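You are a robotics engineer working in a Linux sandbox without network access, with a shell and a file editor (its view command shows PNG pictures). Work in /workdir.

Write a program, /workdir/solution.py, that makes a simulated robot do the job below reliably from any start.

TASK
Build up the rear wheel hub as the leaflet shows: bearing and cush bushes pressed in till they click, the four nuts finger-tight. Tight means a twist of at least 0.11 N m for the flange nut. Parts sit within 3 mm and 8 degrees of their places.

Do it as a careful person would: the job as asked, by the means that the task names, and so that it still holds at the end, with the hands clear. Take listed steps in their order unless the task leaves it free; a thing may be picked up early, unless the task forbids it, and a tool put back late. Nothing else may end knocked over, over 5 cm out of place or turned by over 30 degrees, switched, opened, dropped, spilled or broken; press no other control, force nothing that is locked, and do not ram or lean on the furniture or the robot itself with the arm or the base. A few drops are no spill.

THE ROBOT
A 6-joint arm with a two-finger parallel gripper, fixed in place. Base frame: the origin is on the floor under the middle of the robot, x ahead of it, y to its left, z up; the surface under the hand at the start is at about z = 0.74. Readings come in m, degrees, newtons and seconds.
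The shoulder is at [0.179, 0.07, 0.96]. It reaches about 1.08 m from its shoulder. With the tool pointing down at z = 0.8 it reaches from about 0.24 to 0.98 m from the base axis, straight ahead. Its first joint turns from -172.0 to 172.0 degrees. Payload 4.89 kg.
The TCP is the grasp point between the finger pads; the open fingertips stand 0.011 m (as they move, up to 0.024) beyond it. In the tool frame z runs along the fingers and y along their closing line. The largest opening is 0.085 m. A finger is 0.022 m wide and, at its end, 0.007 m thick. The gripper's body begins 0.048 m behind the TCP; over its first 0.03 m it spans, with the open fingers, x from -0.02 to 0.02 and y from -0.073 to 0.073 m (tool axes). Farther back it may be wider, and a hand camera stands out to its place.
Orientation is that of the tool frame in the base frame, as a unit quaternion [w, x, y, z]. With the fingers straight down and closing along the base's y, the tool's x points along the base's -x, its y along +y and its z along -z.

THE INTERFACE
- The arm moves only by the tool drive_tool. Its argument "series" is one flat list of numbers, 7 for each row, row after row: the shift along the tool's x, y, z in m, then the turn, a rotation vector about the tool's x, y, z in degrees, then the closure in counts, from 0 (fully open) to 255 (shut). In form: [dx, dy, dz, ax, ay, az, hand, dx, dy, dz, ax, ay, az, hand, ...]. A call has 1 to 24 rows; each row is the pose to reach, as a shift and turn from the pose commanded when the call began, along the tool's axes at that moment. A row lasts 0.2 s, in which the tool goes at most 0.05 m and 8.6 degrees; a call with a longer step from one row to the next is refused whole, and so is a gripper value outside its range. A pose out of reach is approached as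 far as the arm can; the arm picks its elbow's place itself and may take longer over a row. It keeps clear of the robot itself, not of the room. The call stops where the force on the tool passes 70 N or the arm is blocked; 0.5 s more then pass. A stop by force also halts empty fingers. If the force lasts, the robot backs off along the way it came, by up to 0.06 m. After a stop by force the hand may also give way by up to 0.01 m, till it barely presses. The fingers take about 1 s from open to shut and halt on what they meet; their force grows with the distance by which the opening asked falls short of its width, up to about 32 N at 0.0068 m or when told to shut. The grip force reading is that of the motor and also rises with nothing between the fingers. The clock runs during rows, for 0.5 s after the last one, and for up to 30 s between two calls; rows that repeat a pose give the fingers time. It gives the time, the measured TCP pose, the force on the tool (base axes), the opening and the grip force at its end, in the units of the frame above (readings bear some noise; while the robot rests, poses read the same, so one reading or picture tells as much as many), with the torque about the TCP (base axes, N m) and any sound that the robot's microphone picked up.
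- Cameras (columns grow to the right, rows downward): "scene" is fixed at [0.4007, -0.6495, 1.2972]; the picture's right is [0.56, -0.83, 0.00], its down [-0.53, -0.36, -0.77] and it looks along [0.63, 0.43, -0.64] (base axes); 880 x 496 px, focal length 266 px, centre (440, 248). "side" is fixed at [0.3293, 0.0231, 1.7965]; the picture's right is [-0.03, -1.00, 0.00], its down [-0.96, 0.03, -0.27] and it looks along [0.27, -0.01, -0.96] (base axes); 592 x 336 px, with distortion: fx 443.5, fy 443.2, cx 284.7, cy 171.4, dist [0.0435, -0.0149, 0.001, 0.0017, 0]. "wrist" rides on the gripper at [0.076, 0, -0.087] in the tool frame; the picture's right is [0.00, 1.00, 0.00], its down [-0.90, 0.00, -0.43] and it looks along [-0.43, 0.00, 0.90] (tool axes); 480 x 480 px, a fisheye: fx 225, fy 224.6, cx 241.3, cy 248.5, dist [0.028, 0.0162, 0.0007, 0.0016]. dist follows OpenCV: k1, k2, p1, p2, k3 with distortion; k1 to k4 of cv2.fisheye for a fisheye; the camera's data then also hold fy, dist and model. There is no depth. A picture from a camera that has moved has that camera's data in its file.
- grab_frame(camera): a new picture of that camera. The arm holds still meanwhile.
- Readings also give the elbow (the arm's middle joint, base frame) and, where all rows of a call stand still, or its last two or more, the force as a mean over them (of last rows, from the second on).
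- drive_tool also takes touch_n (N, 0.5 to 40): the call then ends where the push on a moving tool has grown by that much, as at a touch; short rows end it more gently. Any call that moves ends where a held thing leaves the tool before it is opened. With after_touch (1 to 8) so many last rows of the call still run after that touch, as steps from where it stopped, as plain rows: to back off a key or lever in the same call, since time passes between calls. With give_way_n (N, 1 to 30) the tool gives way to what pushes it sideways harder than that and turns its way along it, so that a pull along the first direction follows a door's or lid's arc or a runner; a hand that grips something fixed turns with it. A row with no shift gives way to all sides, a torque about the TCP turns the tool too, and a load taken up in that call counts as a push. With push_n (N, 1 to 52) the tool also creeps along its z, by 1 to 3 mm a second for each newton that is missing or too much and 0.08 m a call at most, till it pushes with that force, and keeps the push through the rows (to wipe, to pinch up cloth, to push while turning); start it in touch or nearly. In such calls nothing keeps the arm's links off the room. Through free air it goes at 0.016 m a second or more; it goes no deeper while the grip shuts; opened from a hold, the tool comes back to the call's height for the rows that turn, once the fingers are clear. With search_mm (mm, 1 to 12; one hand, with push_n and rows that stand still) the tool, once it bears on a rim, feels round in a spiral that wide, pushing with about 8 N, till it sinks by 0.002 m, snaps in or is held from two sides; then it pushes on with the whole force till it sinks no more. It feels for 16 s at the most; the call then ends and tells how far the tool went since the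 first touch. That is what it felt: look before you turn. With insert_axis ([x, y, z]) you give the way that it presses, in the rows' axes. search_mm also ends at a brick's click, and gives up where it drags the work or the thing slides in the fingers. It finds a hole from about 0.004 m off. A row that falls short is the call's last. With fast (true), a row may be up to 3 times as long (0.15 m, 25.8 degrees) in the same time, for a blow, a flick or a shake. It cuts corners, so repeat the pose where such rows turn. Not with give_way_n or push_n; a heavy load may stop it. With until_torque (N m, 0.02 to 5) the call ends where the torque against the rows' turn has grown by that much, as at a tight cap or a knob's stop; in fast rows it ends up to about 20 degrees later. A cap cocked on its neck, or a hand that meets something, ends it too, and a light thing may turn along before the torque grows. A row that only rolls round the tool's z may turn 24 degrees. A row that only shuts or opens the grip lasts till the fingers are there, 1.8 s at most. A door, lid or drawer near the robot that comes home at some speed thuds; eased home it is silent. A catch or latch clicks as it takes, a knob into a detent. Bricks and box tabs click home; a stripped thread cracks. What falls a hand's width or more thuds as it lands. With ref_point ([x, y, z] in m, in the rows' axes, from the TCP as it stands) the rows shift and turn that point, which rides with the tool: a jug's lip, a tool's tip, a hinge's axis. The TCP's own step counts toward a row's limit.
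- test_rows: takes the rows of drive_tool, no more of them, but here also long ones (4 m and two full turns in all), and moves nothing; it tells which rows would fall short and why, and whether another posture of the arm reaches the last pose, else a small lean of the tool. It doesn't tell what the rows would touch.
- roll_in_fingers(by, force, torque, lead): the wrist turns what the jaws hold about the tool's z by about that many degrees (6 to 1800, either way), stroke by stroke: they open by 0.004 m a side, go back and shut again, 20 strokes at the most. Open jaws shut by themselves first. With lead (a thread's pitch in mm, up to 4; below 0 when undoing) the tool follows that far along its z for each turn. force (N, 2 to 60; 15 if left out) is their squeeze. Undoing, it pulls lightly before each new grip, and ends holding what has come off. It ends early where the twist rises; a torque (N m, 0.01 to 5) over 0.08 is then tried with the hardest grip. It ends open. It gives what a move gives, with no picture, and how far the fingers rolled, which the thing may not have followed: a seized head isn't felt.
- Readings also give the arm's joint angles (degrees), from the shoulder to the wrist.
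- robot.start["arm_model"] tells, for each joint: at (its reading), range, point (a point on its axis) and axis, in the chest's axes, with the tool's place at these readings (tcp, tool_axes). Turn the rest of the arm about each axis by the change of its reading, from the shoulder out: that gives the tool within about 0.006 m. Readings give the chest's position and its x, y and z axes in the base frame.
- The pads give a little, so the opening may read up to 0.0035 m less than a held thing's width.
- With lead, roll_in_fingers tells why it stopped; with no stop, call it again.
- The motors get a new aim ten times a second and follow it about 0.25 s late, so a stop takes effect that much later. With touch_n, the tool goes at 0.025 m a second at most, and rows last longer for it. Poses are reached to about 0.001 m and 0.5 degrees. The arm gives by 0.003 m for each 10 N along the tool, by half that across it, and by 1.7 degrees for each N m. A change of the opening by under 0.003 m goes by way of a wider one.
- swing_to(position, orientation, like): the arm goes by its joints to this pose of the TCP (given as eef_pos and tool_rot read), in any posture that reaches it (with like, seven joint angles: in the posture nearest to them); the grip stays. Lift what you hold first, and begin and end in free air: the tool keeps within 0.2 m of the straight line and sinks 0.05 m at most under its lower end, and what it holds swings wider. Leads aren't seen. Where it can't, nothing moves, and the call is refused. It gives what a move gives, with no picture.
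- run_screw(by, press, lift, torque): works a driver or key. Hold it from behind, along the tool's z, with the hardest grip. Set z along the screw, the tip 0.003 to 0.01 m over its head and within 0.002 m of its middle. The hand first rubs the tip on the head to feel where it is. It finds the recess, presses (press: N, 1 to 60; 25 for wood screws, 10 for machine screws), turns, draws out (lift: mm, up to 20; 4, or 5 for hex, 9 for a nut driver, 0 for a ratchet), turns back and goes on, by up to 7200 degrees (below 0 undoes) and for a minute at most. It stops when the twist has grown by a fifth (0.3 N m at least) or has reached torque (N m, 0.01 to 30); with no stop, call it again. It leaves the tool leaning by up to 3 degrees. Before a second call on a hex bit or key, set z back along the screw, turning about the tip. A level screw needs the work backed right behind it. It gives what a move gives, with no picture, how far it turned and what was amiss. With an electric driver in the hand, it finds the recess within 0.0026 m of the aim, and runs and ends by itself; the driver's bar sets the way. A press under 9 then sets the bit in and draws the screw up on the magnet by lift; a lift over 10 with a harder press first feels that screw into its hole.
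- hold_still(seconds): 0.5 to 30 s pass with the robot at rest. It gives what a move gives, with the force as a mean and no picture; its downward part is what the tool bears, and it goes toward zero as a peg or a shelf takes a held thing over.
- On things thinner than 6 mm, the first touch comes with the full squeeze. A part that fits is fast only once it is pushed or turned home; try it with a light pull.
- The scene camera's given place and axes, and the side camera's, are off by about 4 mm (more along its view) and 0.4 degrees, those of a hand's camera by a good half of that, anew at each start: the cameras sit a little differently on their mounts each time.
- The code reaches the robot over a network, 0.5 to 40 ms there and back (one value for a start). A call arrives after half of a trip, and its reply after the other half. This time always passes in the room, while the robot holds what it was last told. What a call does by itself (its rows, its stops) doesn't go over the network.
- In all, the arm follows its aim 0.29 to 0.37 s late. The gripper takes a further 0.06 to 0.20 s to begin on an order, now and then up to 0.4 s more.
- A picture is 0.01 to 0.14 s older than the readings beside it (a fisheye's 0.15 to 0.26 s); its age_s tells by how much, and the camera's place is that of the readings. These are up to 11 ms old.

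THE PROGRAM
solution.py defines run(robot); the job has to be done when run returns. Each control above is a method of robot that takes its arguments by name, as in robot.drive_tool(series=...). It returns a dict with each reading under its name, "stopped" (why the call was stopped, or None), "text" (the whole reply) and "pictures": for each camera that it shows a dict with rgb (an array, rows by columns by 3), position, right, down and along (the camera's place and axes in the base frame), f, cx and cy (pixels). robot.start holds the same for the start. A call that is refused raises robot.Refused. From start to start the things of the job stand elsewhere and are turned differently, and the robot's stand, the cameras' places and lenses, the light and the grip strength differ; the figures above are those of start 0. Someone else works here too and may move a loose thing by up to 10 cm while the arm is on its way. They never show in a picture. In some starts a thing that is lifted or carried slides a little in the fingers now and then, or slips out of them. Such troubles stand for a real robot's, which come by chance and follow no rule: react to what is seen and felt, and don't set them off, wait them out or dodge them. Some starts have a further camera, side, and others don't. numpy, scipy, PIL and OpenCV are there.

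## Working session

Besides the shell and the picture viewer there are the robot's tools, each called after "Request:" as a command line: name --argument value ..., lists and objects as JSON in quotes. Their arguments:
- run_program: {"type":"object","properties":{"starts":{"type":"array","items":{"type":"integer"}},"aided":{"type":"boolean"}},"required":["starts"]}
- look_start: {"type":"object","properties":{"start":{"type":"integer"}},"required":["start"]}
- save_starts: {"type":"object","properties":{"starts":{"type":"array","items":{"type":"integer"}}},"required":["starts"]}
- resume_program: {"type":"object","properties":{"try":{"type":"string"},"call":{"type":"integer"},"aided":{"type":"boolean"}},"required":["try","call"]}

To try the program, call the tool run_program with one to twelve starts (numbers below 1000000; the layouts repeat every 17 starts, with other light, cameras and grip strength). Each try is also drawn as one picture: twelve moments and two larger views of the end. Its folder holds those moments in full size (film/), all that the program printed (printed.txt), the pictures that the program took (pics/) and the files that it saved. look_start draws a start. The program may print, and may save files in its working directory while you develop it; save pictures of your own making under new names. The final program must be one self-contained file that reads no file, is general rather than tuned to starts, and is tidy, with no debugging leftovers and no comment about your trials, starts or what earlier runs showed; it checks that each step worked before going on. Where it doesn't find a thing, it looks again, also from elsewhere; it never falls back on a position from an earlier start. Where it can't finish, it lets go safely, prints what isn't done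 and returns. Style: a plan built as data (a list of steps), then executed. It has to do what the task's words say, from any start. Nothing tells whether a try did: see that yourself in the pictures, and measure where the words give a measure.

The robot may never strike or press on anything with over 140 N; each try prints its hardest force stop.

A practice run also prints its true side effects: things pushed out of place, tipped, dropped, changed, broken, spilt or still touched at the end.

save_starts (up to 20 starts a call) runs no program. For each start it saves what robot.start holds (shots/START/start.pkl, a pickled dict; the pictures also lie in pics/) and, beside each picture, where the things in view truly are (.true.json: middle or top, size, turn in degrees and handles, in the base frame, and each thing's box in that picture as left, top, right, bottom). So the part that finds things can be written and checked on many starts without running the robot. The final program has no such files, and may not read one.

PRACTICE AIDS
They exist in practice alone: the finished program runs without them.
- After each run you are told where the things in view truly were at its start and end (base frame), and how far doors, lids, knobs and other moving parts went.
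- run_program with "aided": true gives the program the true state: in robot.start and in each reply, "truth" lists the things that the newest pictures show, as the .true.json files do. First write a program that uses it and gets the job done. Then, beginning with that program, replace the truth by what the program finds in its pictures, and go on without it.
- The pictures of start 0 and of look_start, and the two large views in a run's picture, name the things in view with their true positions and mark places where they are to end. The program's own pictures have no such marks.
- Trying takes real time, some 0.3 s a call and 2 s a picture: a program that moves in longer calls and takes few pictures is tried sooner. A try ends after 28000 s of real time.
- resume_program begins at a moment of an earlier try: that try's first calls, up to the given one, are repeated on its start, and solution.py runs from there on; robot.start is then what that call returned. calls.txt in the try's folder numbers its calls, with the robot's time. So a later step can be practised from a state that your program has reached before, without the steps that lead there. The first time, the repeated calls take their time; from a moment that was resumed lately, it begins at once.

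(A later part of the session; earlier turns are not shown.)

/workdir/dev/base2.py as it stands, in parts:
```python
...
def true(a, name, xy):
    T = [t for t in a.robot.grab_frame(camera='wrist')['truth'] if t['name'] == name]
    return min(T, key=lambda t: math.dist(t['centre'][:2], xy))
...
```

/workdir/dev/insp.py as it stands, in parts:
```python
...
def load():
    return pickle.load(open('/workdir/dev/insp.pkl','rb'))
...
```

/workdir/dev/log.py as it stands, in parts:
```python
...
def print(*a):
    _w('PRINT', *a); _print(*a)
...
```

```bash
cd /workdir; cat src/g_job.py
```

```text
# ---------------------------------------------------------------- fetching parts

TRAVEL_HEIGHT, AISLE, FINGER_PLAY, DRAG_LENGTH = 0.19, 0.1, 0.014, 0.07
SURVEY_POSES = ((0.06, 0, 0, 10), (0.06, 0.3, 0, 10), (-0.11, 0.3, 0, 5), (-0.11, 0, 0, 5), (-0.11, -0.3, 0, 5), (0.06, -0.3, 0, 10),
                (0.1, -0.08, -90, 0))  # behind the hub, to its left, yaw, tilt
LOOKOUTS = ((0.09, 0.06, -65, 0), (-0.03, 0.05, -20, 0), (-0.03, -0.05, 20, 0), (0.09, -0.06, 65, 0))
GRASPS = (((0,), (0,)), ((0,), (0.006, -0.006)), ((8, -8, 15, -15, 22, -22), (0,)), ((30, -30, 38, -38, 45, -45), (0,)),
          ((-50, -55, -60), (0,)))  # tilts, and offsets along the tool's x, from the best to the worst


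@dataclass
class Held:
    """A part in the fingers: its middle in the tool frame, its turn less the tool's yaw, and the tilt that holds it upright."""
    kind: Kind
    width: float
    middle: np.ndarray
    turn: float
    tilt: float

    def pose_for(self, foot, yaw, tilt=0):
        pose = Pose(foot + self.kind.height / 2 * UP, yaw, tilt)
        return pose.shifted(-pose.axes @ self.middle)

    def part_at(self, pose):
        """The part as it is with the hand upright at this pose."""
        return Part(self.kind, pose.to_room(self.middle) - self.kind.height / 2 * UP, pose.yaw + self.turn)


def upright_tilt(part, grasp):
    """The tilt at which the hand holds a part upright once it has taken it; only a nut's two ends differ."""
    foot_ahead = abs(wrap(grasp.yaw - part.turn)) < 90 if part.kind is NUT else grasp.tilt >= 0
    return wrap(grasp.tilt - (part.lean if foot_ahead else -part.lean))


def cheapest(options, cost):
    """The option that costs least, or None if none is possible."""
    least, best = min(((cost(option), option) for option in options), key=lambda pair: pair[0], default=(math.inf, None))
    return best if least < math.inf else None


class Workplace:
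    """The arm at the bench: it knows the hub, what lies about, what it holds and which tries have failed where."""

    def __init__(self, robot):
        self.arm = Arm(robot)
        self.hub = self.bench = self.held = None
        self.surveys, self.catches, self.failures, self.slides = 0, 0, [], 0
        self.in_doubt = True   # whether the map needs making anew
        self.astray = None     # the kind of a part that has been taken up and neither fitted nor put down
        self.earlier = None    # views of the hub from before the present step

    def begin_step(self):
        self.astray, self.earlier, self.failures, self.slides = None, None, [], 0

    def travel(self, goal):
        """Goes to a pose over everything on the bench, keeping in front of the leaflets on the way."""
        def above(pose):
            return pose.shifted(max(0, self.hub.table + TRAVEL_HEIGHT - pose.place[2]) * UP)

        def in_aisle(pose):
            return pose.shifted(-max(0, self.hub.offsets(pose.place)[0] - AISLE) * heading(self.hub.turn))

        start, end = above(self.arm.pose), above(goal)
        self.arm.move(start, in_aisle(start), in_aisle(end), end, goal)

    def views_from(self, poses, height, aside=0.0):
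        self.arm.set_opening(0.085)
        views = []
        for back, left, yaw, tilt in poses:
            self.travel(Pose(self.hub.spot(back, left + aside, height), self.hub.turn + yaw, tilt))
            views.append(self.arm.look())
            LOG("view", self, height)
        return views

    def look_round_hub(self):
        return self.views_from(LOOKOUTS, 0.2)

    def survey(self):
        """Maps the bench if the map is in doubt, from other places each time."""
        if self.in_doubt:
            self.bench = Bench(self.hub, self.views_from(SURVEY_POSES, 0.28, (0, 0.06, -0.06)[self.surveys % 3]), self.bench)
            self.surveys, self.in_doubt = self.surveys + 1, False
            LOG("survey", self)

    def failed_yaws(self, part):
        return [yaw for spot, yaw in self.failures if apart(spot, part.spot) < 0.015]

    def note_failure(self, part):
        self.failures.append((part.spot, self.arm.pose.yaw))

    @contextmanager
    def working_at(self, part):
        """Notes what fails here, so that the next try comes from another side."""
        try:
            yield
        except Trouble:
            self.note_failure(part)
            raise

    def choose(self, kind):
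        """The likeliest part of this kind; the farther along the bench a thing lies, the likelier it is of another kit."""
        def doubt(part):
            if part.kind is kind:
                mistaken = -0.5 * part.known
            elif kind.square or part.kind.square or (part.kind.colour == "brass") != (kind.colour == "brass"):
                return math.inf
            else:
                mistaken = 0.3 * part.known + 0.45 * (part.kind.colour != kind.colour) + {TUBE: 0.4, BUSH: 0.12}.get(kind, 0)
            aside = abs(self.hub.offsets(part.spot)[1])
            return aside + 0.5 * (aside > 0.42) + mistaken + 0.1 * len(self.failed_yaws(part))

        self.survey()
        part = cheapest(self.bench.parts, doubt)
        if part is None:
            raise Trouble(f"no {kind.name} is to be seen")
        return part

    def hover_over(self, pose, kind):
        return self.arm.within_reach(pose.backed_off(0.05 + 0.75 * min(kind.radius, 0.054)))

    def approach_cost(self, space, part, opening, pose):
        """How awkward it is to look at a part and then to bring the hand to this pose at it."""
        failed = sum(max(0, 1 - abs(pose.yaw - yaw) / 50) for yaw in self.failed_yaws(part))
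        if failed > 1.7 or not self.arm.reaches(pose):
            return math.inf
        hover = self.hover_over(pose, part.kind)
        return (space.crowding([self.arm.cloud(each, opening) for each in (pose, pose.backed_off(0.025), hover)])
                + space.poor_sight(part, hover) + 3 * failed
                + math.hypot(pose.tilt, pose.cant) / 15 + abs(pose.yaw - self.hub.turn) / 600
                + min(abs(pose.yaw - self.arm.pose.yaw), 20) / 100)

    def plan_grasp(self, part, righting=False):
        """The most upright grasp at which the hand is clear of everything else, or None.

        With righting, a grasp comes first from which a fallen part can be turned up by a quarter.
        """
        kind, space, lying = part.kind, Space(self.bench, part), part.lean == LYING
        line = part.to_room((kind.height - kind.depth) * UP) if lying else part.spot + (kind.height - kind.depth) * UP
        line[2] = max(line[2], self.hub.table + 0.001 + 0.008 * lying)
        if lying or kind.square:
            yaws = part.turn + np.arange(-540, 541, 180 if lying else 90)
        else:
            yaws = bearing_of(line) + np.arange(-180, 181, 8)

        def grasp(yaw, tilt, offset):
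            pose = Pose(line, yaw, tilt)
            offset -= 0 if lying else 0.011 * math.sin(math.radians(tilt))
            return pose.shifted(pose.axes @ [offset, kind.aside, -fingertip(kind.width)])

        def grasps(tilts, offsets=(0,)):
            return [grasp(yaw, tilt, offset) for yaw in yaws for tilt in tilts for offset in offsets]

        choices = [grasps(*choice) for choice in GRASPS]
        if righting and part.lean:
            choices.insert(0, [pose for pose in grasps((42, -48)) if abs(upright_tilt(part, pose)) < part.lean])
        cost = partial(self.approach_cost, space, part, kind.width + FINGER_PLAY)
        return next(filter(None, (cheapest(poses, cost) for poses in choices)), None)

    def plan_drag(self, part):
        """Where the shut fingers, leaning any way, can bear on a part's top, and the shift that takes it into the open."""
        space = Space(self.bench, part)
        top, facing = part.spot + part.height * UP, bearing_of(part.spot)

        def bearing_on_top(yaw, way, lean):
            pose = Pose.leaning(top, facing + yaw, facing + way, lean)
            points = pose.to_room(hand_cloud(0))
            return pose.shifted(top - points[points[:, 2] < points[:, 2].min() + 0.0005].mean(0))

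        def shift_cost(shift):
            way = np.linspace(0, 1, 8)[:, None] * shift
            poses, room = [pose.shifted(by) for by in way], space.room[space.grid.cells(part.spot + way)]
            if room.min() < min(part.spread + 0.003, room[0]) or not all(map(self.arm.reaches, poses)):
                return math.inf
            return 0.01 * space.crowding([self.arm.cloud(each, 0) for each in poses]) + 0.4 * shift @ heading(facing) - min(room[-1], 0.06)

        pose = cheapest([bearing_on_top(yaw, way, lean) for yaw in range(-135, 136, 15) for way in range(-30, 31, 10)
                         for lean in (15, 22, 30, 38, 44, 50, 55)], partial(self.approach_cost, space, part, 0))
        shift = cheapest(DRAG_LENGTH * ring(24), shift_cost) if pose else None
        if shift is None:
            raise Trouble(f"the hand cannot get at the {part.kind.name}")
        return pose, shift

    def plan_side_view(self, part, grasp, opening):
        """A pose from over which a part shows from another side than from over this grasp, or None."""
        space = Space(self.bench, part)

        def cost(pose):
            hover = self.hover_over(pose, part.kind)
            if not self.arm.reaches(hover):
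                return math.inf
            return (space.crowding([self.arm.cloud(hover, opening)]) + space.poor_sight(part, hover)
                    + abs(abs(pose.yaw - grasp.yaw) - 80) / 100 + 10 * pose.place[2] + abs(pose.yaw - self.hub.turn) / 600)

        return cheapest([Pose(part.middle + rise * UP, grasp.yaw + side * turn)
                         for rise in (0, 0.03) for side in (1, -1) for turn in (50, 65, 80, 95, 110)], cost)

    def plan_rescue(self, stray):
        """Any grasp that will lift a fallen part, with the opening for it, or None; a flat part is taken along its axis."""
        kind, space = stray.kind, Space(self.bench, stray)
        yaws = bearing_of(stray.spot) + np.arange(-180, 181, 15)
        if kind.square:
            choices = [[(Pose.leaning(stray.to_room((kind.height - depth) * UP), yaw, stray.turn, stray.lean), 0) for yaw in yaws]
                       for depth in (kind.depth, 0.003, -0.002)]
        else:
            choices = [[(Pose(stray.middle + rise * UP, yaw, tilt), offset) for yaw in yaws for tilt in tilts for offset in offsets
                        for rise in np.arange(-0.002, stray.height / 2 - 0.002, max(0.003, stray.height / 8))] for tilts, offsets in GRASPS]

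        def opening(pose):
            width = max(2 * kind.radius, np.ptp(stray.to_room(kind.hull) @ pose.axes[:, 1]))
            return round(kind.width + 0.012 if kind.square else width + 0.006 + 0.3 * kind.radius, 3)

        def cost(pose):
            return self.approach_cost(space, stray, opening(pose), pose) + 60 * opening(pose) + 250 * (not kind.square) * pose.place[2]

        for choice in choices:
            grasp = cheapest([pose.shifted(pose.axes @ [offset, kind.aside, -fingertip(kind.width)]) for pose, offset in choice], cost)
            if grasp:
                return grasp, opening(grasp)
        return None

    def plan_access(self, part, righting=False):
        """The best way to get at a part: the hand's pose and opening, and the deed that follows."""
        grasp = self.plan_grasp(part, righting) if part.lean in (UPRIGHT, LYING, UPSIDE_DOWN) else None
        if grasp:
            return grasp, part.kind.width + FINGER_PLAY, partial(self.take, part, grasp)
        rescue = self.plan_rescue(part) if part.lean else None
        if rescue:
            return *rescue, partial(self.rescue, part, *rescue)
        pose, shift = self.plan_drag(part)
        return pose, 0, partial(self.drag, part, pose, shift)

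    def hover(self, pose, kind, opening):
        self.arm.set_opening(opening)
        goal, now = self.hover_over(pose, kind), self.arm.pose
        if np.linalg.norm(goal.place - now.place) > 0.03 or np.linalg.norm(goal.angles - now.angles) > 15:
            self.travel(goal)

    def inspect(self, part):
        """Looks at a part from close by, a small one from two sides, and corrects the map."""
        pose, opening, _ = self.plan_access(part)
        views = []
        for each in filter(None, (not part.kind.square and self.plan_side_view(part, pose, opening), pose)):
            self.hover(each, part.kind, opening)
            views.append(self.arm.look())
            LOG("view", self, 0)
            for solid in self.hub.solids():
                views[-1].disregard(solid, 3)
        found, support = examine(views, part, self.hub.table)
        LOG("inspect", self, part, found, support, len(views))
        if support < (0.5 if part.kind.square else 0.6):
            raise Trouble(f"the {part.kind.name} is not where it was seen")
        part.kind, part.spot, part.turn, part.lean, part.known = found.kind, found.spot, found.turn, found.lean, True

    def drag(self, part, pose, shift):
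        """Slides a part that cannot be grasped where it is."""
        arm = self.arm
        self.hover(pose, part.kind, 0)
        arm.move(pose.shifted(0.006 * UP))
        arm.settle(pose.shifted(0.006 * UP))
        if arm.feel(-0.014 * UP, 4):
            LOG("drag", self, pose, shift, arm.place - pose.place)
            arm.drive([(*(shift @ arm.axes) * row / 12, 0, 0, 0) for row in range(1, 13)])
            LOG("dragged", self, arm.reading["contact_force"])
            part.spot = part.spot + shift
        arm.move(arm.pose.shifted(0.02 * UP))

    def hold(self, part, width, tilt):
        """Counts a part as being in the fingers."""
        arm = self.arm
        middle = (part.middle - arm.place) @ arm.axes * [1, 0, 1] - [0, part.kind.aside, 0]
        self.held, self.astray = Held(part.kind, width, middle, part.turn - arm.pose.yaw, tilt), part.kind
        self.bench.parts.remove(part)

    def take(self, part, grasp):
        arm, kind = self.arm, part.kind
        self.hover(grasp, kind, kind.width + FINGER_PLAY)
        approach = grasp.backed_off(kind.depth + 0.008)
        arm.move(approach)
        arm.settle(approach)
        if arm.feel(grasp.place - approach.place, 4, 0.003) and np.linalg.norm(arm.place - grasp.place) > 0.002:
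            raise Trouble(f"the fingers met something at the {kind.name}")
        arm.grip(0)
        by_flange = kind is NUT and part.lean == UPRIGHT and arm.opening > 0.0167
        if by_flange or not -0.0035 < arm.opening - kind.width < 0.004:
            raise Trouble(f"the fingers missed the {kind.name}")
        self.hold(part, kind.width, upright_tilt(part, grasp))
        LOG("took", self, grasp)
        arm.move(arm.pose.shifted(0.03 * UP))
        self.check_hold()

    def rescue(self, stray, grasp, opening):
        """Takes a part from wherever it has fallen, and sets it on the open table."""
        arm, kind = self.arm, stray.kind
        self.hover(grasp, kind, opening)
        arm.move(grasp.backed_off(0.025))
        arm.settle(grasp.backed_off(0.025))
        if arm.feel((0.031 + 0.004 * kind.square) * grasp.axes[:, 2], 3, 0.0015):
            arm.move(arm.pose.backed_off(fingertip(kind.width) - fingertip(opening) + 0.0005))
        LOG("rescue", self, grasp, opening)
        arm.grip(0)
        least = 0.9 * kind.width if kind.square else 0.007
        if arm.opening < least or arm.feel(-0.03 * grasp.axes[:, 2], 20, 0.002) or arm.opening < least:
            raise Trouble(f"the fallen {kind.name} could not be lifted")
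        self.hold(stray, least + 0.003, 0 if kind.square else grasp.tilt)
        self.put_down()
        self.in_doubt = True

    def on_map(self, part):
        """Whether a part that has fallen is on the map, standing or lying on the table, and can be fetched as any other."""
        kind = part.kind
        plain = part.lean < 12 if kind.square else part.spot[2] < self.hub.table + 0.012
        alike = [other for other in self.bench.parts if other.kind is kind or not (kind.square or other.kind.square)]
        return plain and len(self.failed_yaws(part)) < 3 and any(apart(other.spot, part.spot) < 0.018 for other in alike)

    def check_hold(self):
        held = self.held
        if self.arm.opening < held.width - 0.005:
            self.held = None
            raise Trouble(f"the {held.kind.name} has slipped out of the fingers")

    def check_slide(self):
        """A part that has slid is taken anew; if that keeps happening, it is left to the touch to judge."""
        self.check_hold()
        held = self.held
        slide = offset_in_fingers(self.arm.look(), held.part_at(self.arm.pose))
        LOG("slide", self, slide)
        if abs(slide) > 0.0016 and self.slides < 2:
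            self.slides += 1
            raise Trouble(f"the {held.kind.name} has slid in the fingers")

    def let_go(self):
        """Opens the fingers a little and draws them back."""
        self.held = None
        self.arm.grip(self.arm.opening + 0.012)
        self.arm.move(self.arm.pose.backed_off(0.035))

    def plan_put_down(self):
        """A pose that brings what is held over a free place, as nearly upright as the hand can tilt, and how it will stand."""
        arm, held, space = self.arm, self.held, Space(self.bench, None)
        lean = next(lean for lean in (UPRIGHT, LYING, -LYING, UPSIDE_DOWN) if -61 < wrap(held.tilt + lean) < 46)
        tilt, back = wrap(held.tilt + lean), 180 * (lean < 0)

        def cost(pose):
            if not arm.reaches(pose):
                return math.inf
            crowding = space.crowding([arm.cloud(each, held.kind.width + 0.01) for each in (pose, pose.backed_off(0.035))])
            return min(crowding, 9) + abs(wrap(pose.yaw + back - bearing_of(spot))) / 200

        for spot in space.free_spots():
            pose = cheapest([held.pose_for(spot + 0.008 * UP, bearing_of(spot) + yaw, tilt) for yaw in range(-165, 166, 15)], cost)
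            if pose:
                return pose, Part(held.kind, spot, pose.yaw + back + held.turn * held.kind.square, abs(lean), True)
        raise Trouble(f"there is no place to put the {held.kind.name} down")

    def put_down(self):
        pose, part = self.plan_put_down()
        self.travel(pose.shifted(0.012 * UP))
        self.check_hold()
        self.arm.feel(-0.046 * UP, 2)
        self.check_hold()
        self.let_go()
        self.bench.parts.append(part)
        self.astray = None

    def get_at(self, part, *kinds):
        """Inspects a part and, if it is of one of these kinds and where the map has it, takes or shifts it."""
        self.earlier = self.earlier or self.look_round_hub()
        expected = part.spot
        with self.working_at(part):
            self.inspect(part)
            if part.kind not in kinds:
                self.note_failure(part)
            elif apart(part.spot, expected) < 0.012:
                *_, deed = self.plan_access(part, righting=True)
                deed()

    def fetch(self, kind):
        """Ends with a part of this kind held upright; one that cannot be had so is first set up at a better place."""
        for _ in range(12):
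            self.get_at(self.choose(kind), kind)
            if self.held and not self.held.tilt and abs(self.held.middle[0]) < 0.004:
                return
            if self.held:
                self.put_down()
        raise Trouble(f"no {kind.name} could be taken")

    def look_for_fallen(self):
        """What has newly come to lie round the hub, and the first of it that cannot be fetched as any other part."""
        views = self.look_round_hub()
        self.survey()
        found = list(newcomers(self.earlier, views, self.astray, self.hub))
        return found, next((part for part in found if not self.on_map(part)), None)

    def bring_back(self, stray):
        """Gets a fallen part onto the open table."""
        self.bench.add_stray(stray)
        with self.working_at(stray):
            *_, deed = self.plan_access(stray)
            deed()
        if self.astray:
            raise Trouble(f"the fallen {stray.kind.name} has only been shifted")

    def recover(self):
        """Frees the hand after a trouble. Unless a part was simply put down again, the map is then in doubt."""
        self.in_doubt = True
        for _ in range(4):
            try:
                if self.held:
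                    self.arm.move(self.arm.pose.shifted(0.03 * UP))
                    self.check_hold()
                    self.put_down()
                    self.in_doubt = False
                    return
            except Trouble as trouble:
                print(f"While freeing the hand: {trouble}")
        if self.held:
            with suppress(Trouble):
                self.arm.feel(-0.3 * UP, 3)
        with suppress(Trouble):
            self.let_go()
```

```bash
cd /workdir; cat src/h_steps.py; cat dev/x5.py; cat dev/t40.py; cat dev/log.py
```

```text
# ---------------------------------------------------------------- fitting parts

TRIES, RUN_DOWN, FINGER_TIGHT = 14, 2130, 0.19


@dataclass(frozen=True)
class Fitting:
    """A part and its place: so far from the hub's axis, that way from the hub's turn; heights count from the hub's top."""
    name: str
    kind: Kind
    finish: Callable
    mouth: float      # where the part's foot meets what it goes into
    entered: float    # where the foot is safely in
    lowest: float     # how far the hand brings the foot down
    seated: float     # the part's top when it is home
    spread: float = 0.0
    way: float = 0.0

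    def point(self, hub, height):
        return hub.top + self.spread * heading(hub.turn + self.way) + height * UP

    def face(self, hub, side=1):
        """Where the part's top can be felt when it is home."""
        return self.point(hub, self.seated) + side * self.kind.face * heading(hub.turn + 90)

    def carry_out(self, work):
        if not (work.astray and track_down(work, self)):
            work.fetch(self.kind)
            insert(work, self)
        self.finish(work, self)
        work.hub.columns += self.kind.columns(self.point(work.hub, self.seated - self.kind.height), work.hub.turn)


@dataclass(frozen=True)
class Chore:
    """A step that prepares the work or makes sure of it."""
    name: str
    carry_out: Callable


def locate_hub(work):
    work.hub = measure_hub(work.arm, find_hub(work.arm))


def stand_clear(work):
    work.arm.set_opening(0.085)
    work.travel(Pose(work.hub.spot(-0.1, 0, 0.25), work.hub.turn))


def hemmed_in(work, part):
    """Whether the sprocket, once it is on, would keep the hand from taking a nut or the collar upright."""
    if part.kind not in (NUT, COLLAR) or apart(part.spot, work.hub.top) > 0.2 or len(work.failed_yaws(part)) > 2:
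        return False
    work.bench.parts.append(Part(SPROCKET, work.hub.top + 0.018 * UP))
    grasp = work.plan_grasp(part)
    work.bench.parts.pop()
    return not grasp or grasp.tilt != 0


def make_room(work):
    """Moves parts that would be hemmed in to the open table, while the hand can still get at them."""
    stray = work.astray and work.look_for_fallen()[1]
    if stray:
        work.bring_back(stray)
    work.survey()
    for _ in range(8):
        part = next((part for part in work.bench.parts if hemmed_in(work, part)), None)
        if part:
            work.get_at(part, NUT, COLLAR)
        if work.held:
            work.put_down()


def track_down(work, step):
    """Looks for a part that has left the hand. Tells whether it is in its place; from elsewhere it is brought to the table."""
    hub, kind, place = work.hub, step.kind, step.point(work.hub, step.seated)
    left_there = apart(work.arm.place, place) < 0.02
    found, stray = work.look_for_fallen()
    if apart(stray.spot, place) < 0.005 and len(work.failed_yaws(stray)) % 3 == 0 if stray else left_there and not found:
        work.travel(Pose(step.face(hub) + 0.07 * UP, hub.turn))
        if -0.0015 < press(work, step.face(hub), 2) < min(step.entered + kind.height - step.seated, 0.0125):
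            work.note_failure(Part(kind, place))
            return True
    if stray:
        work.bring_back(stray)
    return False


def insert(work, step):
    """Brings the part that is held over its place and lowers it in; if it meets the rim, it is tried a little aside."""
    arm, hub, held = work.arm, work.hub, work.held
    yaw = hub.turn - wrap(held.turn, 90) * held.kind.square
    force, pace = (2, 0.0005) if held.kind is NUT else (5, 0.0015)

    def foot_height():
        return (held.part_at(arm.pose).spot - hub.top)[2]

    work.travel(held.pose_for(step.point(hub, step.mouth + 0.012), yaw))
    for aside in (0, 0.0008, -0.0008):
        work.check_slide()
        LOG("inhand", work, step)
        arm.settle(held.pose_for(step.point(hub, step.mouth + 0.003) + aside * heading(yaw), yaw))
        for share in (1, 1, 1.6):
            arm.feel((step.lowest - foot_height()) * UP, share * force, pace)
            LOG("lowered", work, step, foot_height())
            work.check_hold()
            if foot_height() < step.entered:
                return
        arm.move(held.pose_for(step.point(hub, step.mouth + 0.012), yaw), step=0.005)
    raise Trouble("it does not go in")


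def press(work, point, force, yaw=None, rub=0.0):
    """Presses with shut fingers on something whose top should be at this point; returns how much higher it is."""
    arm = work.arm
    pose = Pose(point + fingertip(0) * UP, arm.pose.yaw if yaw is None else yaw)
    arm.set_opening(0)
    arm.move(Pose(at_height(pose.place, max(arm.place[2], pose.place[2] + 0.02)), pose.yaw))
    arm.grip(0)
    arm.feel(pose.place - arm.place - 0.012 * UP, force, 0.002)
    excess = arm.place[2] - pose.place[2]
    if rub:
        arm.drive([(rub * share, 0, 0, 0, 0, 0) for share in (0.5, 1, 1, 0, -1, -1, 0)])
    arm.move(pose.shifted(0.035 * UP))
    LOG("top", work, force, excess)
    return excess


def press_home(work, step, forces, clicked=lambda: True):
    """Lets the part go and presses it, harder each time, till its top is where it belongs."""
    if work.held:
        work.let_go()
    for force in forces:
        excess = press(work, step.face(work.hub), force)
        if excess < -0.0015:
            raise Trouble("it is not at its place")
        if excess < 0.0012 and clicked():
            return
    raise Trouble("it does not go home")


def drop_in(work, step):
    press_home(work, step, (4, 12, 25))


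def lay_on(work, step):
    """For a part with an open middle, which is felt on either side."""
    drop_in(work, step)
    if abs(press(work, step.face(work.hub, -1), 4)) > 0.0015:
        raise Trouble("it does not lie flat")


def press_in(work, step):
    arm = work.arm
    enough = min(arm.clicks, work.catches) + 1
    press_home(work, step, (12, 25, 38), lambda: arm.clicks >= enough)
    work.catches += 1


def roll(arm, by, pace=23.9, **options):
    """Rolls the hand, by at most the pace in each row; returns how far it got."""
    before, angles = arm.wrist, np.linspace(0, by, int(abs(by) / pace) + 2)[1:]
    arm.drive([(0, 0, 0, 0, 0, angle) for angle in angles], **options)
    return arm.wrist - before


def regrip(arm, top, opening):
    """Lets go of the nut whose top is at this point, rolls back, and takes it by its flats with the hand's axis on its own."""
    to_flats = 30 * (arm.opening > 0.0138)
    arm.grip(0.024)
    roll(arm, -to_flats - 60 * ((arm.wrist - to_flats + 165) // 60))
    aim = goal = Pose(top + (fingertip(NUT.width) - NUT.depth) * UP, arm.pose.yaw)
    for _ in range(3):
        arm.settle(aim)
        LOG("centre", None, np.round(1000 * (arm.place - goal.place), 1))
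        if np.abs(goal.place - arm.place)[:2].max() < 0.00055:
            break
        aim = aim.shifted(0.7 * (goal.place - arm.place))
    arm.grip(opening)
    if arm.opening < 0.012:
        raise Trouble("it has come off its stud")


def run_down(arm, home, left):
    """Spins the nut down by so many degrees, in a light grip that yields; tells whether it ran freely so far."""
    for _ in range(10):
        regrip(arm, home + THREAD_PITCH * (left + 50) / 360 * UP, 0.0115)
        left -= roll(arm, min(left, 160 - arm.wrist), 13.6, give_way_n=1, until_torque=0.3)
        LOG("spun", None, left, arm.reading["contact_force"], arm.reading["torque"], arm.opening)
        if left < 60 or arm.twist > FINGER_TIGHT:
            break
    return left < 60


def tighten(arm, home):
    """Turns the nut on in small steps till the twist is enough; tells whether it is."""
    for count in range(40):
        if not count or arm.wrist > 155:
            regrip(arm, home, 0)
            arm.drive([np.zeros(6)] * 4, give_way_n=1)
        roll(arm, min(np.clip((FINGER_TIGHT + 0.01 - arm.twist) / 0.011, 3, 15), 160 - arm.wrist), until_torque=0.3)
        LOG("twist", None, arm.wrist, arm.reading["contact_force"], arm.twist, arm.opening, "STOP" * (arm.twist >= FINGER_TIGHT))
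        if arm.twist >= FINGER_TIGHT:
            return True
    return False


def screw_on(work, step):
    arm, home = work.arm, step.point(work.hub, step.seated)
    left = RUN_DOWN if work.held else np.clip(360 * press(work, home, 2) / THREAD_PITCH - 120, 1, RUN_DOWN)
    work.held = None
    ran_freely, tight = run_down(arm, home, left), tighten(arm, home)
    arm.grip(0.024)
    arm.move(arm.pose.backed_off(0.035))
    if not tight:
        raise Trouble("it does not get tight")
    if not ran_freely and press(work, home, 2) > 0.001:
        raise Stuck("it has jammed on its stud")


def reseat_bushes(work):
    """Work on the carrier can unlatch a bush: presses over each till all have clicked and none lets go any more."""
    arm, hub = work.arm, work.hub
    for force, rub in ((10, 0), (10, 0), (20, 0), (15, 0.0012), (10, 0), (25, 0.002), (10, 0), (30, 0)):
        if arm.clicks >= work.catches and not arm.popped:
            return
        arm.popped = False
        for way in (180, 270, 0, 90):
            point, yaw = hub.top + 0.033 * heading(hub.turn + way) + 0.016 * UP, hub.turn + 90 * (way % 180 == 0)
            arm.set_opening(0)
            arm.move(Pose(at_height(arm.place, point[2] + 0.06), arm.pose.yaw), Pose(point + 0.06 * UP, yaw))
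            press(work, point, force, yaw, rub)
    if arm.clicks < work.catches:
        print("Not sure: a cush bush was heard to let go, and not to click again.")
        work.catches = arm.clicks


PLAN = [
    Chore("finding the hub", locate_hub),
    Fitting("distance tube", TUBE, drop_in, -0.012, -0.02, -0.029, -0.012),
    Fitting("bearing", BEARING, press_in, 0, -0.0035, -0.005, 0),
    *[Fitting(f"cush bush {count + 1}", BUSH, press_in, 0, -0.006, -0.0105, 0.002, POCKET_RING, 90 * count) for count in range(4)],
    Chore("room for the nuts and the collar", make_room),
    Fitting("sprocket carrier", CARRIER, drop_in, 0.002, -0.009, -0.02, 0.022),
    Fitting("sprocket", SPROCKET, lay_on, 0.0255, 0.024, 0.017, 0.016),
    *[Fitting(f"flange nut {count + 1}", NUT, screw_on, 0.0255, 0.0245, 0.02, 0.028, STUD_RING, way)
      for count, way in enumerate((45, 225, 135, 315))],
    Chore("bushes home under the nuts", reseat_bushes),
    Fitting("axle collar", COLLAR, drop_in, 0.0215, 0.016, 0.011, 0.034),
    Chore("bushes home at the end", reseat_bushes),
]


def persist(work, step):
    """Carries a step out, with fresh tries after troubles and after pictures that make no sense."""
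    work.begin_step()
    for _ in range(TRIES):
        try:
            return step.carry_out(work)
        except (Trouble, ValueError, cv2.error) as trouble:
            print(f"{step.name}: {trouble}")
            LOG("trouble", work)
            work.recover()
    raise Stuck("too many tries have failed")


def run(robot):
    work, left = Workplace(robot), list(PLAN)
    LOG("begin", work)
    try:
        while left:
            persist(work, left[0])
            left.pop(0)
    except Stuck as reason:
        print(f"Stopped at {left[0].name}: {reason}. Not done: {', '.join(step.name for step in left)}.")
    if work.hub:
        with suppress(Stuck):
            persist(work, Chore("standing clear", stand_clear))
    LOG("end", work)

# ---- development: lets parts fall on the way, to practise the recovery
_X = dict(rng=None, armed=False, seen=set())
DROP_SHARE, LATE = 0.3, 0.6
_drive = Arm.drive
def _dropping(self, steps, **options):
    steps = list(steps); work = _S.get('work'); rng = _X['rng']
    if _X['armed'] and work.held and not options and len(steps) > 3 and (len(steps) < 22 or rng.random() < 0.5):
        _X['armed'] = False
        k = int(rng.integers(max(0, len(steps) - 6), len(steps))) if rng.random() < LATE else int(rng.integers(0, len(steps)))
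        wide = 255 * (1 - (self.opening + 0.012) / 0.085)
        self.call('drive_tool', series=[float(x) for i, s in enumerate(steps[:k + 2]) for x in (*s, wide if i >= k else 255)])
        self.grip(self.opening + 0.01); self.call('hold_still', seconds=0.6)
        _w('      FORCED'); _drop(work)
        self.grip(0)
        self.reading['stopped'] = 'forced drop'
        return 'forced drop'
    return _drive(self, steps, **options)
Arm.drive = _dropping
_insert = insert
def insert(work, step):
    if _X['rng'] is None: _X['rng'] = np.random.default_rng(int(work.arm.robot.start['pictures']['wrist']['rgb'].sum()))
    _X['armed'] = step.name not in _X['seen'] and _X['rng'].random() < DROP_SHARE
    _X['seen'].add(step.name)
    try: _insert(work, step)
    finally: _X['armed'] = False
import sys, json; sys.path[:0]=['dev','.']
from pp import *
import numpy as np, solution as S
from solution import *
rows, m = picmap('059_start160')
def view(i):
    j = json.load(open(m[i].replace('.png', '.json'))); j['rgb'] = np.array(Image.open(m[i]).convert('RGB'))
    v = View(j, Pose(np.array([0, 0, 5.]), 0), 0.034, np.zeros(6)); v.clear[:] = 1
    return v
V = [view(i) for i in (651, 653, 682, 709, 711, 882)]
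px = [(241, 256), (237, 245), (243, 243), (232, 258), (244, 239), (243, 250)]
def res(p): return np.concatenate([v.project(p) - q for v, q in zip(V, px)])
mid = least_squares(res, [0.52, -0.66, 0.75]).x; print(mid, res(mid).round(1))
best = []
for turn in range(0, 360, 45):
  for lean in (0.1, 30, 60, 89):
    def placed(x):
        p = Part(COLLAR, x[:3], x[3], x[4]); return replace(p, spot=p.spot - p.height / 2 * UP)
    f = fit_outlines(V, lambda v, x: [v.project(placed(x).to_room(COLLAR.hull))], [*mid, turn, lean], [.003]*3 + [30, 20], (6, 3, 2), True)
    best.append((round(f.support, 2), f.values.round(4).tolist()))
print(*sorted(best)[-6:], sep='\n')
W = Image.new('RGB', (1800, 300))
for k, (v, q) in enumerate(zip(V, px)):
    W.paste(Image.fromarray(v.image.astype(np.uint8)).crop((q[0]-30, q[1]-30, q[0]+30, q[1]+30)).resize((300, 300), Image.BICUBIC), (300*k, 0))
W.save('v/a.png')


# ---- development log
import pickle, sys, traceback
np.set_printoptions(precision=4, suppress=True, linewidth=200)
_NAMES = {'distance tube': TUBE, 'wheel bearing': BEARING, 'cush bush': BUSH, 'flange nut': NUT, 'axle collar': COLLAR, 'sprocket carrier': CARRIER, 'bright drive sprocket': SPROCKET}
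_S = dict(log=None, shots=[], truth=[], n=0)
_print = print
def _w(*a):
    if _S['log'] is None: _S['log'] = open('log.txt', 'w')
    _print(*[round(float(x), 4 if abs(x) < 0.1 else 2) if isinstance(x, (float, np.floating)) else x for x in a], file=_S['log'], flush=True)
def print(*a):
    _w('PRINT', *a); _print(*a)
def _mm(v): return (np.asarray(v) * 1000).round(1).tolist()
_call = Arm.call
def _logged(self, control, **k):
    r = _call(self, control, **k)
    _S['n'] += 1
    if self.reading.get('heard'): _w('      heard', self.reading['heard'], 'at', self.reading['clock'])
    if r and 'left the tool' in r and _S.get('work'): _drop(_S['work'])
    if r and 'as much as was ask' not in r: _w('      stop:', r[:90], 'at', self.reading['clock'], _mm(self.place))
    return r
Arm.call = _logged
def _look(self):
    r = self.robot.grab_frame(camera='wrist')
    _S['n'] += 1
    _S['truth'] = r.get('truth', [])
    _S['pic'] = r['pictures']['wrist']
    return View(r['pictures']['wrist'], self.pose, self.opening, self.mount)
Arm.look = _look
def _true(p, kind=None):
    T = [t for t in _S['truth'] if t['name'] in _NAMES and (kind is None or _NAMES[t['name']] is kind)]
    return min(T, key=lambda t: math.dist(t['centre'], p), default=None)
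def _keep(tag, work, **k):
    a = work.arm
    _S['shots'].append(dict(tag=tag, pic=_S['pic'], place=a.place, axes=a.axes, yaw=a.pose.yaw, tilt=a.pose.tilt, cant=a.pose.cant, opening=a.opening, mount=a.mount, top=work.hub.top, turn=work.hub.turn, truth=_S['truth'], clock=a.reading['clock'], **k))
    with open('shots.pkl', 'ab') as f: pickle.dump(_S['shots'].pop(), f)
def _drop(work):
    _w('      DROP', work.held and work.held.kind.name, 'offsets', _mm(work.hub.offsets(work.arm.place)), 'height', _mm(work.arm.place[2] - work.hub.table))
def LOG(tag, work, *a):
    if tag == 'newcomer':
        p, sup, hub = a; T = _true(p.middle)
        return _w('      ', tag, p.kind.name, _mm(hub.offsets(p.middle)), _mm(p.middle[2] - hub.table), 'lean', round(p.lean), 'support', sup, *(['| true', T['name'], _mm(p.middle - T['centre']), T['tilt']] if T and sup > 0.3 else []))
    if work is None: return _w('      ', tag, *a)
    _S['work'] = work
    arm = work.arm; t = '%5.0f #%d %s' % (arm.reading['clock'], _S['n'], tag)
    if tag == 'survey':
        _w(t, 'hub', work.hub.top, work.hub.turn, ' '.join(p.kind.name[-4:] + '_' * (p.lean == 90) for p in work.bench.parts))
    elif tag == 'view':
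        _keep(tag, work, height=a[0], columns=list(work.hub.columns))
    elif tag == 'rescue':
        _w(t, 'yaw/tilt/cant', a[0].angles.round(), 'opening', a[1], 'short', _mm(arm.place - a[0].place))
    elif tag == 'inspect':
        part, found, support, n = a
        T = _true((found or part).spot)
        _keep(tag, work, kind=part.kind.name, foot=part.spot, lean=part.lean, pturn=part.turn, n=n)
        _w(t, n, part.kind.name, '->', found and found.kind.name, support, 'yaw/tilt', round(arm.pose.yaw), round(arm.pose.tilt), round(arm.pose.cant), 'at', (found or part).spot[:2], 'turn', found and found.turn, found and found.lean,
           *(['| true', T['name'], _mm((found or part).spot[:2] - T['centre'][:2]), T['yaw'], T['tilt']] if T else []))
    elif tag == 'took':
        _w(t, work.held.kind.name, 'opening', arm.opening, 'foot', _mm(work.held.middle), work.held.tilt, 'off', _mm(arm.place - a[0].place), 'yaw/tilt', a[0].yaw, a[0].tilt)
    elif tag == 'inhand':
        h = work.held
        foot = h.part_at(arm.pose).spot
        _keep(tag, work, kind=h.kind.name, foot=foot, pturn=arm.pose.yaw + h.turn, hfoot=h.middle)
        T = _true(foot, h.kind)
        _w(t, 'opening', arm.opening, *(['true-thought', _mm((np.array(T['centre']) - foot - (T['size'][2] / 2 if T['tilt'] < 45 else 0) * UP) @ arm.axes), 'turn', wrap(T['yaw'] - arm.pose.yaw - h.turn, 90) * h.kind.square, 'tilt', T['tilt']] if T else []))
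    elif tag == 'lowered':
        h = work.held
        _w(t, a[0].name, 'reached', a[1] * 1000, 'off', _mm(h.part_at(arm.pose).spot - a[0].point(work.hub, a[1]))[:2], 'F', arm.reading['contact_force'])
    elif tag in ('bore', 'slide'):
        h = work.held; T = _true(h.part_at(arm.pose).middle, h.kind)
        _keep(tag, work, kind=h.kind.name, middle=h.middle.copy(), value=a[0])
        _w(t, a[0], *(['true', _mm((np.array(T['centre']) - h.part_at(arm.pose).middle) @ arm.axes), 'tilt', T['tilt']] if T else []))
    elif tag == 'top':
        _w(t, a[0], 'N excess', a[1] * 1000, 'clicks', arm.clicks)
    elif tag == 'stroke':
        r = arm.reading
        _w(t, round(a[1]), _mm(arm.place - a[0].point(work.hub, 0)), 'lean', _mm(arm.axes[:2, 2]), 'F', r['contact_force'], 'T', r['torque'], 'op', r['opening'], 'STOP' if a[2] else '')
    elif tag in ('trouble', 'end') and work.hub:
        if tag == 'trouble' and isinstance(sys.exc_info()[1], (ValueError, cv2.error)): _w('PRINT', traceback.format_exc())
        arm.look(); _keep(tag, work)
        _w(t, 'clicks', arm.clicks, [(x['name'][-4:], x['centre'], x['tilt']) for x in _S['truth'] if x['name'] in _NAMES and (x['tilt'] > 2 or tag == 'end' and apart(x['centre'], work.hub.top) > 0.06)])
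    else:
        _w(t, *a)
```

```bash
cd /workdir; cp -r src dev/src_v8; cat dev/drops.py; cat dev/pp.py; cat dev/sum2.py; ls -d */ ; ls runs 2>/dev/null | tail -30
```

```text
import sys; sys.path[:0]=['/workdir/dev','/workdir']
from shots import *
import solution as L, re, ast
def cases(pattern='042*'):
    out=[]
    for d in sorted(glob.glob('/workdir/runs/'+pattern)):
        S=shots(d.split('/')[-1],'look'); res=[l for l in open(d+'/log.txt') if l.startswith('RESULT')]
        for n,l in enumerate(res):
            if 'low None' in l or l.strip().endswith('None'): continue
            A=[s for s in S if s['n']==n]; B=[s for s in S if s['n']==n+1]
            (b,lf),z,t=ast.literal_eval(l.split('-> ')[1])
            hub=L.Hub(B[0]['top'],B[0]['turn'])
            kind=[k for k in (*L.SMALL_KINDS,L.CARRIER,L.SPROCKET) if k.name==B[0]['kind']][0]
            out.append(dict(run=d.split('/')[-1],n=n,A=A,B=B,hub=hub,kind=kind,true=hub.spot(b/1000,lf/1000,z/1000),tilt=t,at=B[0]['at'],off=(b,lf,z),assembled=len(res)==5))
    return out
import glob, os
from PIL import Image, ImageDraw
def picmap(run):
    rows = [l.split() for l in open(f'runs/{run}/calls.txt')]
    grabs = [int(r[0]) for r in rows if r[3].startswith('grab')]
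    pics = sorted(glob.glob(f'runs/{run}/pics/*_wrist.png'), key=lambda p: int(os.path.basename(p).split('_')[0]))[1:]
    assert len(grabs) == len(pics), (len(grabs), len(pics))
    return rows, dict(zip(grabs, pics))
def sheet(run, ids, cols=4):
    rows, m = picmap(run)
    W = Image.new('RGB', (480 * cols, 480 * -(-len(ids) // cols)))
        im = Image.open(m[i]).convert('RGB'); ImageDraw.Draw(im).text((5, 5), str(i))
        W.paste(im, (480 * (k % cols), 480 * (k // cols)))
    W.save('v/a.png')
import glob,sys,re
for d in sorted(glob.glob('/workdir/runs/%s*'%sys.argv[1]),key=lambda d:int(d.split('start')[1])):
    L=open(d+'/log.txt').read().splitlines(); n=int(d.split('start')[1])
    if len(sys.argv)>2 and str(n) not in sys.argv[2:]: continue
    print('==',n,'layout',n%17,'|',L[-1][:150])
    for i,l in enumerate(L):
        l=l.strip()
        if 'forced drop' in l or 'While freeing' in l and 'slipped' in l: continue
        if l.startswith('newcomer') and float(l.split('support ')[1].split()[0])<0.4: continue
        m=re.search(r'inspect \d .* -> (.*?) (\d\.\d+|0) .* (\d+) \| true (.*?) \[(.*?)\] \S+ (\d+)',l)
        bad=m and (m[1][-4:]!=m[4][-4:] or (m[3]=='90')!=(60<int(m[6])<120) or max(abs(float(x)) for x in m[5].split(','))>1.6)
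        if bad or re.search(r'PRINT|DROP|drag |stop:|crack|newcomer|rescue',l): print('  ',i+1,re.sub(r'yaw/tilt\S* |offsets |  +','',l)[:170])
dev/
pics/
runs/
shots/
src/
start0/
v/
052_start112
053_start114
054_start114
055_start114
056_start114
057_start114
058_start140
058_start141
058_start142
058_start143
058_start144
058_start145
058_start146
058_start147
058_start148
058_start149
058_start150
058_start151
059_start152
059_start153
059_start154
059_start155
059_start156
059_start157
059_start158
059_start159
059_start160
059_start161
059_start162
059_start163
```

View /workdir/start0/pics/000_scene.png

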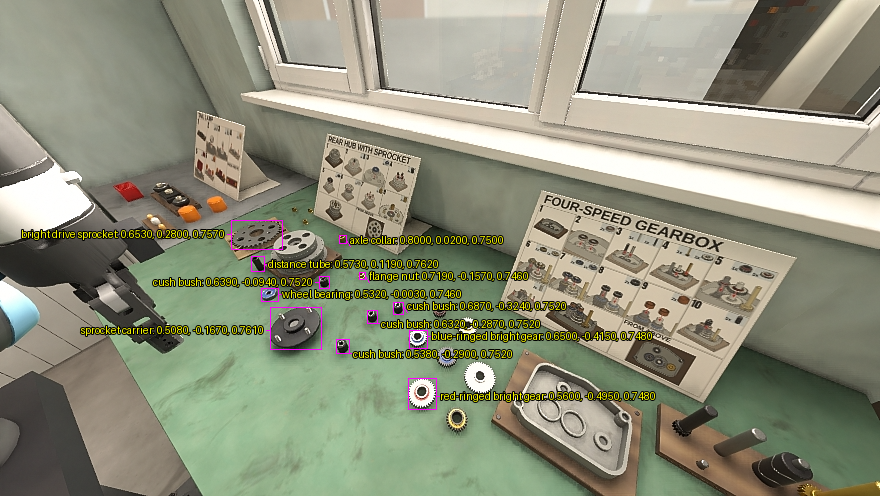

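```bash
cd /workdir; ls shots | tr '\n' ' '; python3 - <<'E'
import json,glob,collections,numpy as np
S=collections.defaultdict(list)
for d in sorted(glob.glob('shots/*')):
    T={}
    for f in glob.glob(d+'/**/*.true.json',recursive=True):
        j=json.load(open(f)); j=j if isinstance(j,list) else j.get('things',j)
        for t in j: T[(t['name'],tuple(np.round(t.get('centre',t.get('top',[0,0,0])),3)))]=t
    for (n,c),t in T.items(): S[n].append((c[2],*t.get('size',[0,0,0])))
for n,v in S.items(): print(n,len(v),np.round(np.max(v,0),3))
E
```

```text
0 1 10 11 112 12 13 14 15 16 2 3 4 5 6 7 8 9 distance tube 18 [0.762 0.018 0.018 0.045]
sprocket carrier 18 [0.761 0.108 0.108 0.042]
bright drive sprocket 18 [0.757 0.146 0.146 0.006]
axle collar 18 [0.75 0.02 0.02 0.02]
wheel bearing 18 [0.746 0.037 0.037 0.012]
cush bush 72 [0.752 0.022 0.022 0.024]
flange nut 71 [0.746 0.018 0.018 0.012]
red-ringed bright gear 5 [0.748 0.05  0.05  0.015]
blue-ringed bright gear 4 [0.748 0.038 0.038 0.015]
sprocket board 7 [0.747 0.17  0.17  0.014]
yellow-ringed dark gear 3 [0.748 0.035 0.035 0.015]
blue-ringed dark gear 3 [0.748 0.041 0.041 0.015]
indicator bulb 2 [0.762 0.015 0.015 0.031]
stop lamp bulb 2 [0.765 0.02  0.02  0.037]
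hub leaflet 1 [0.873 0.42  0.193 0.265]
indicator lens 1 [0.765 0.05  0.05  0.05 ]
```

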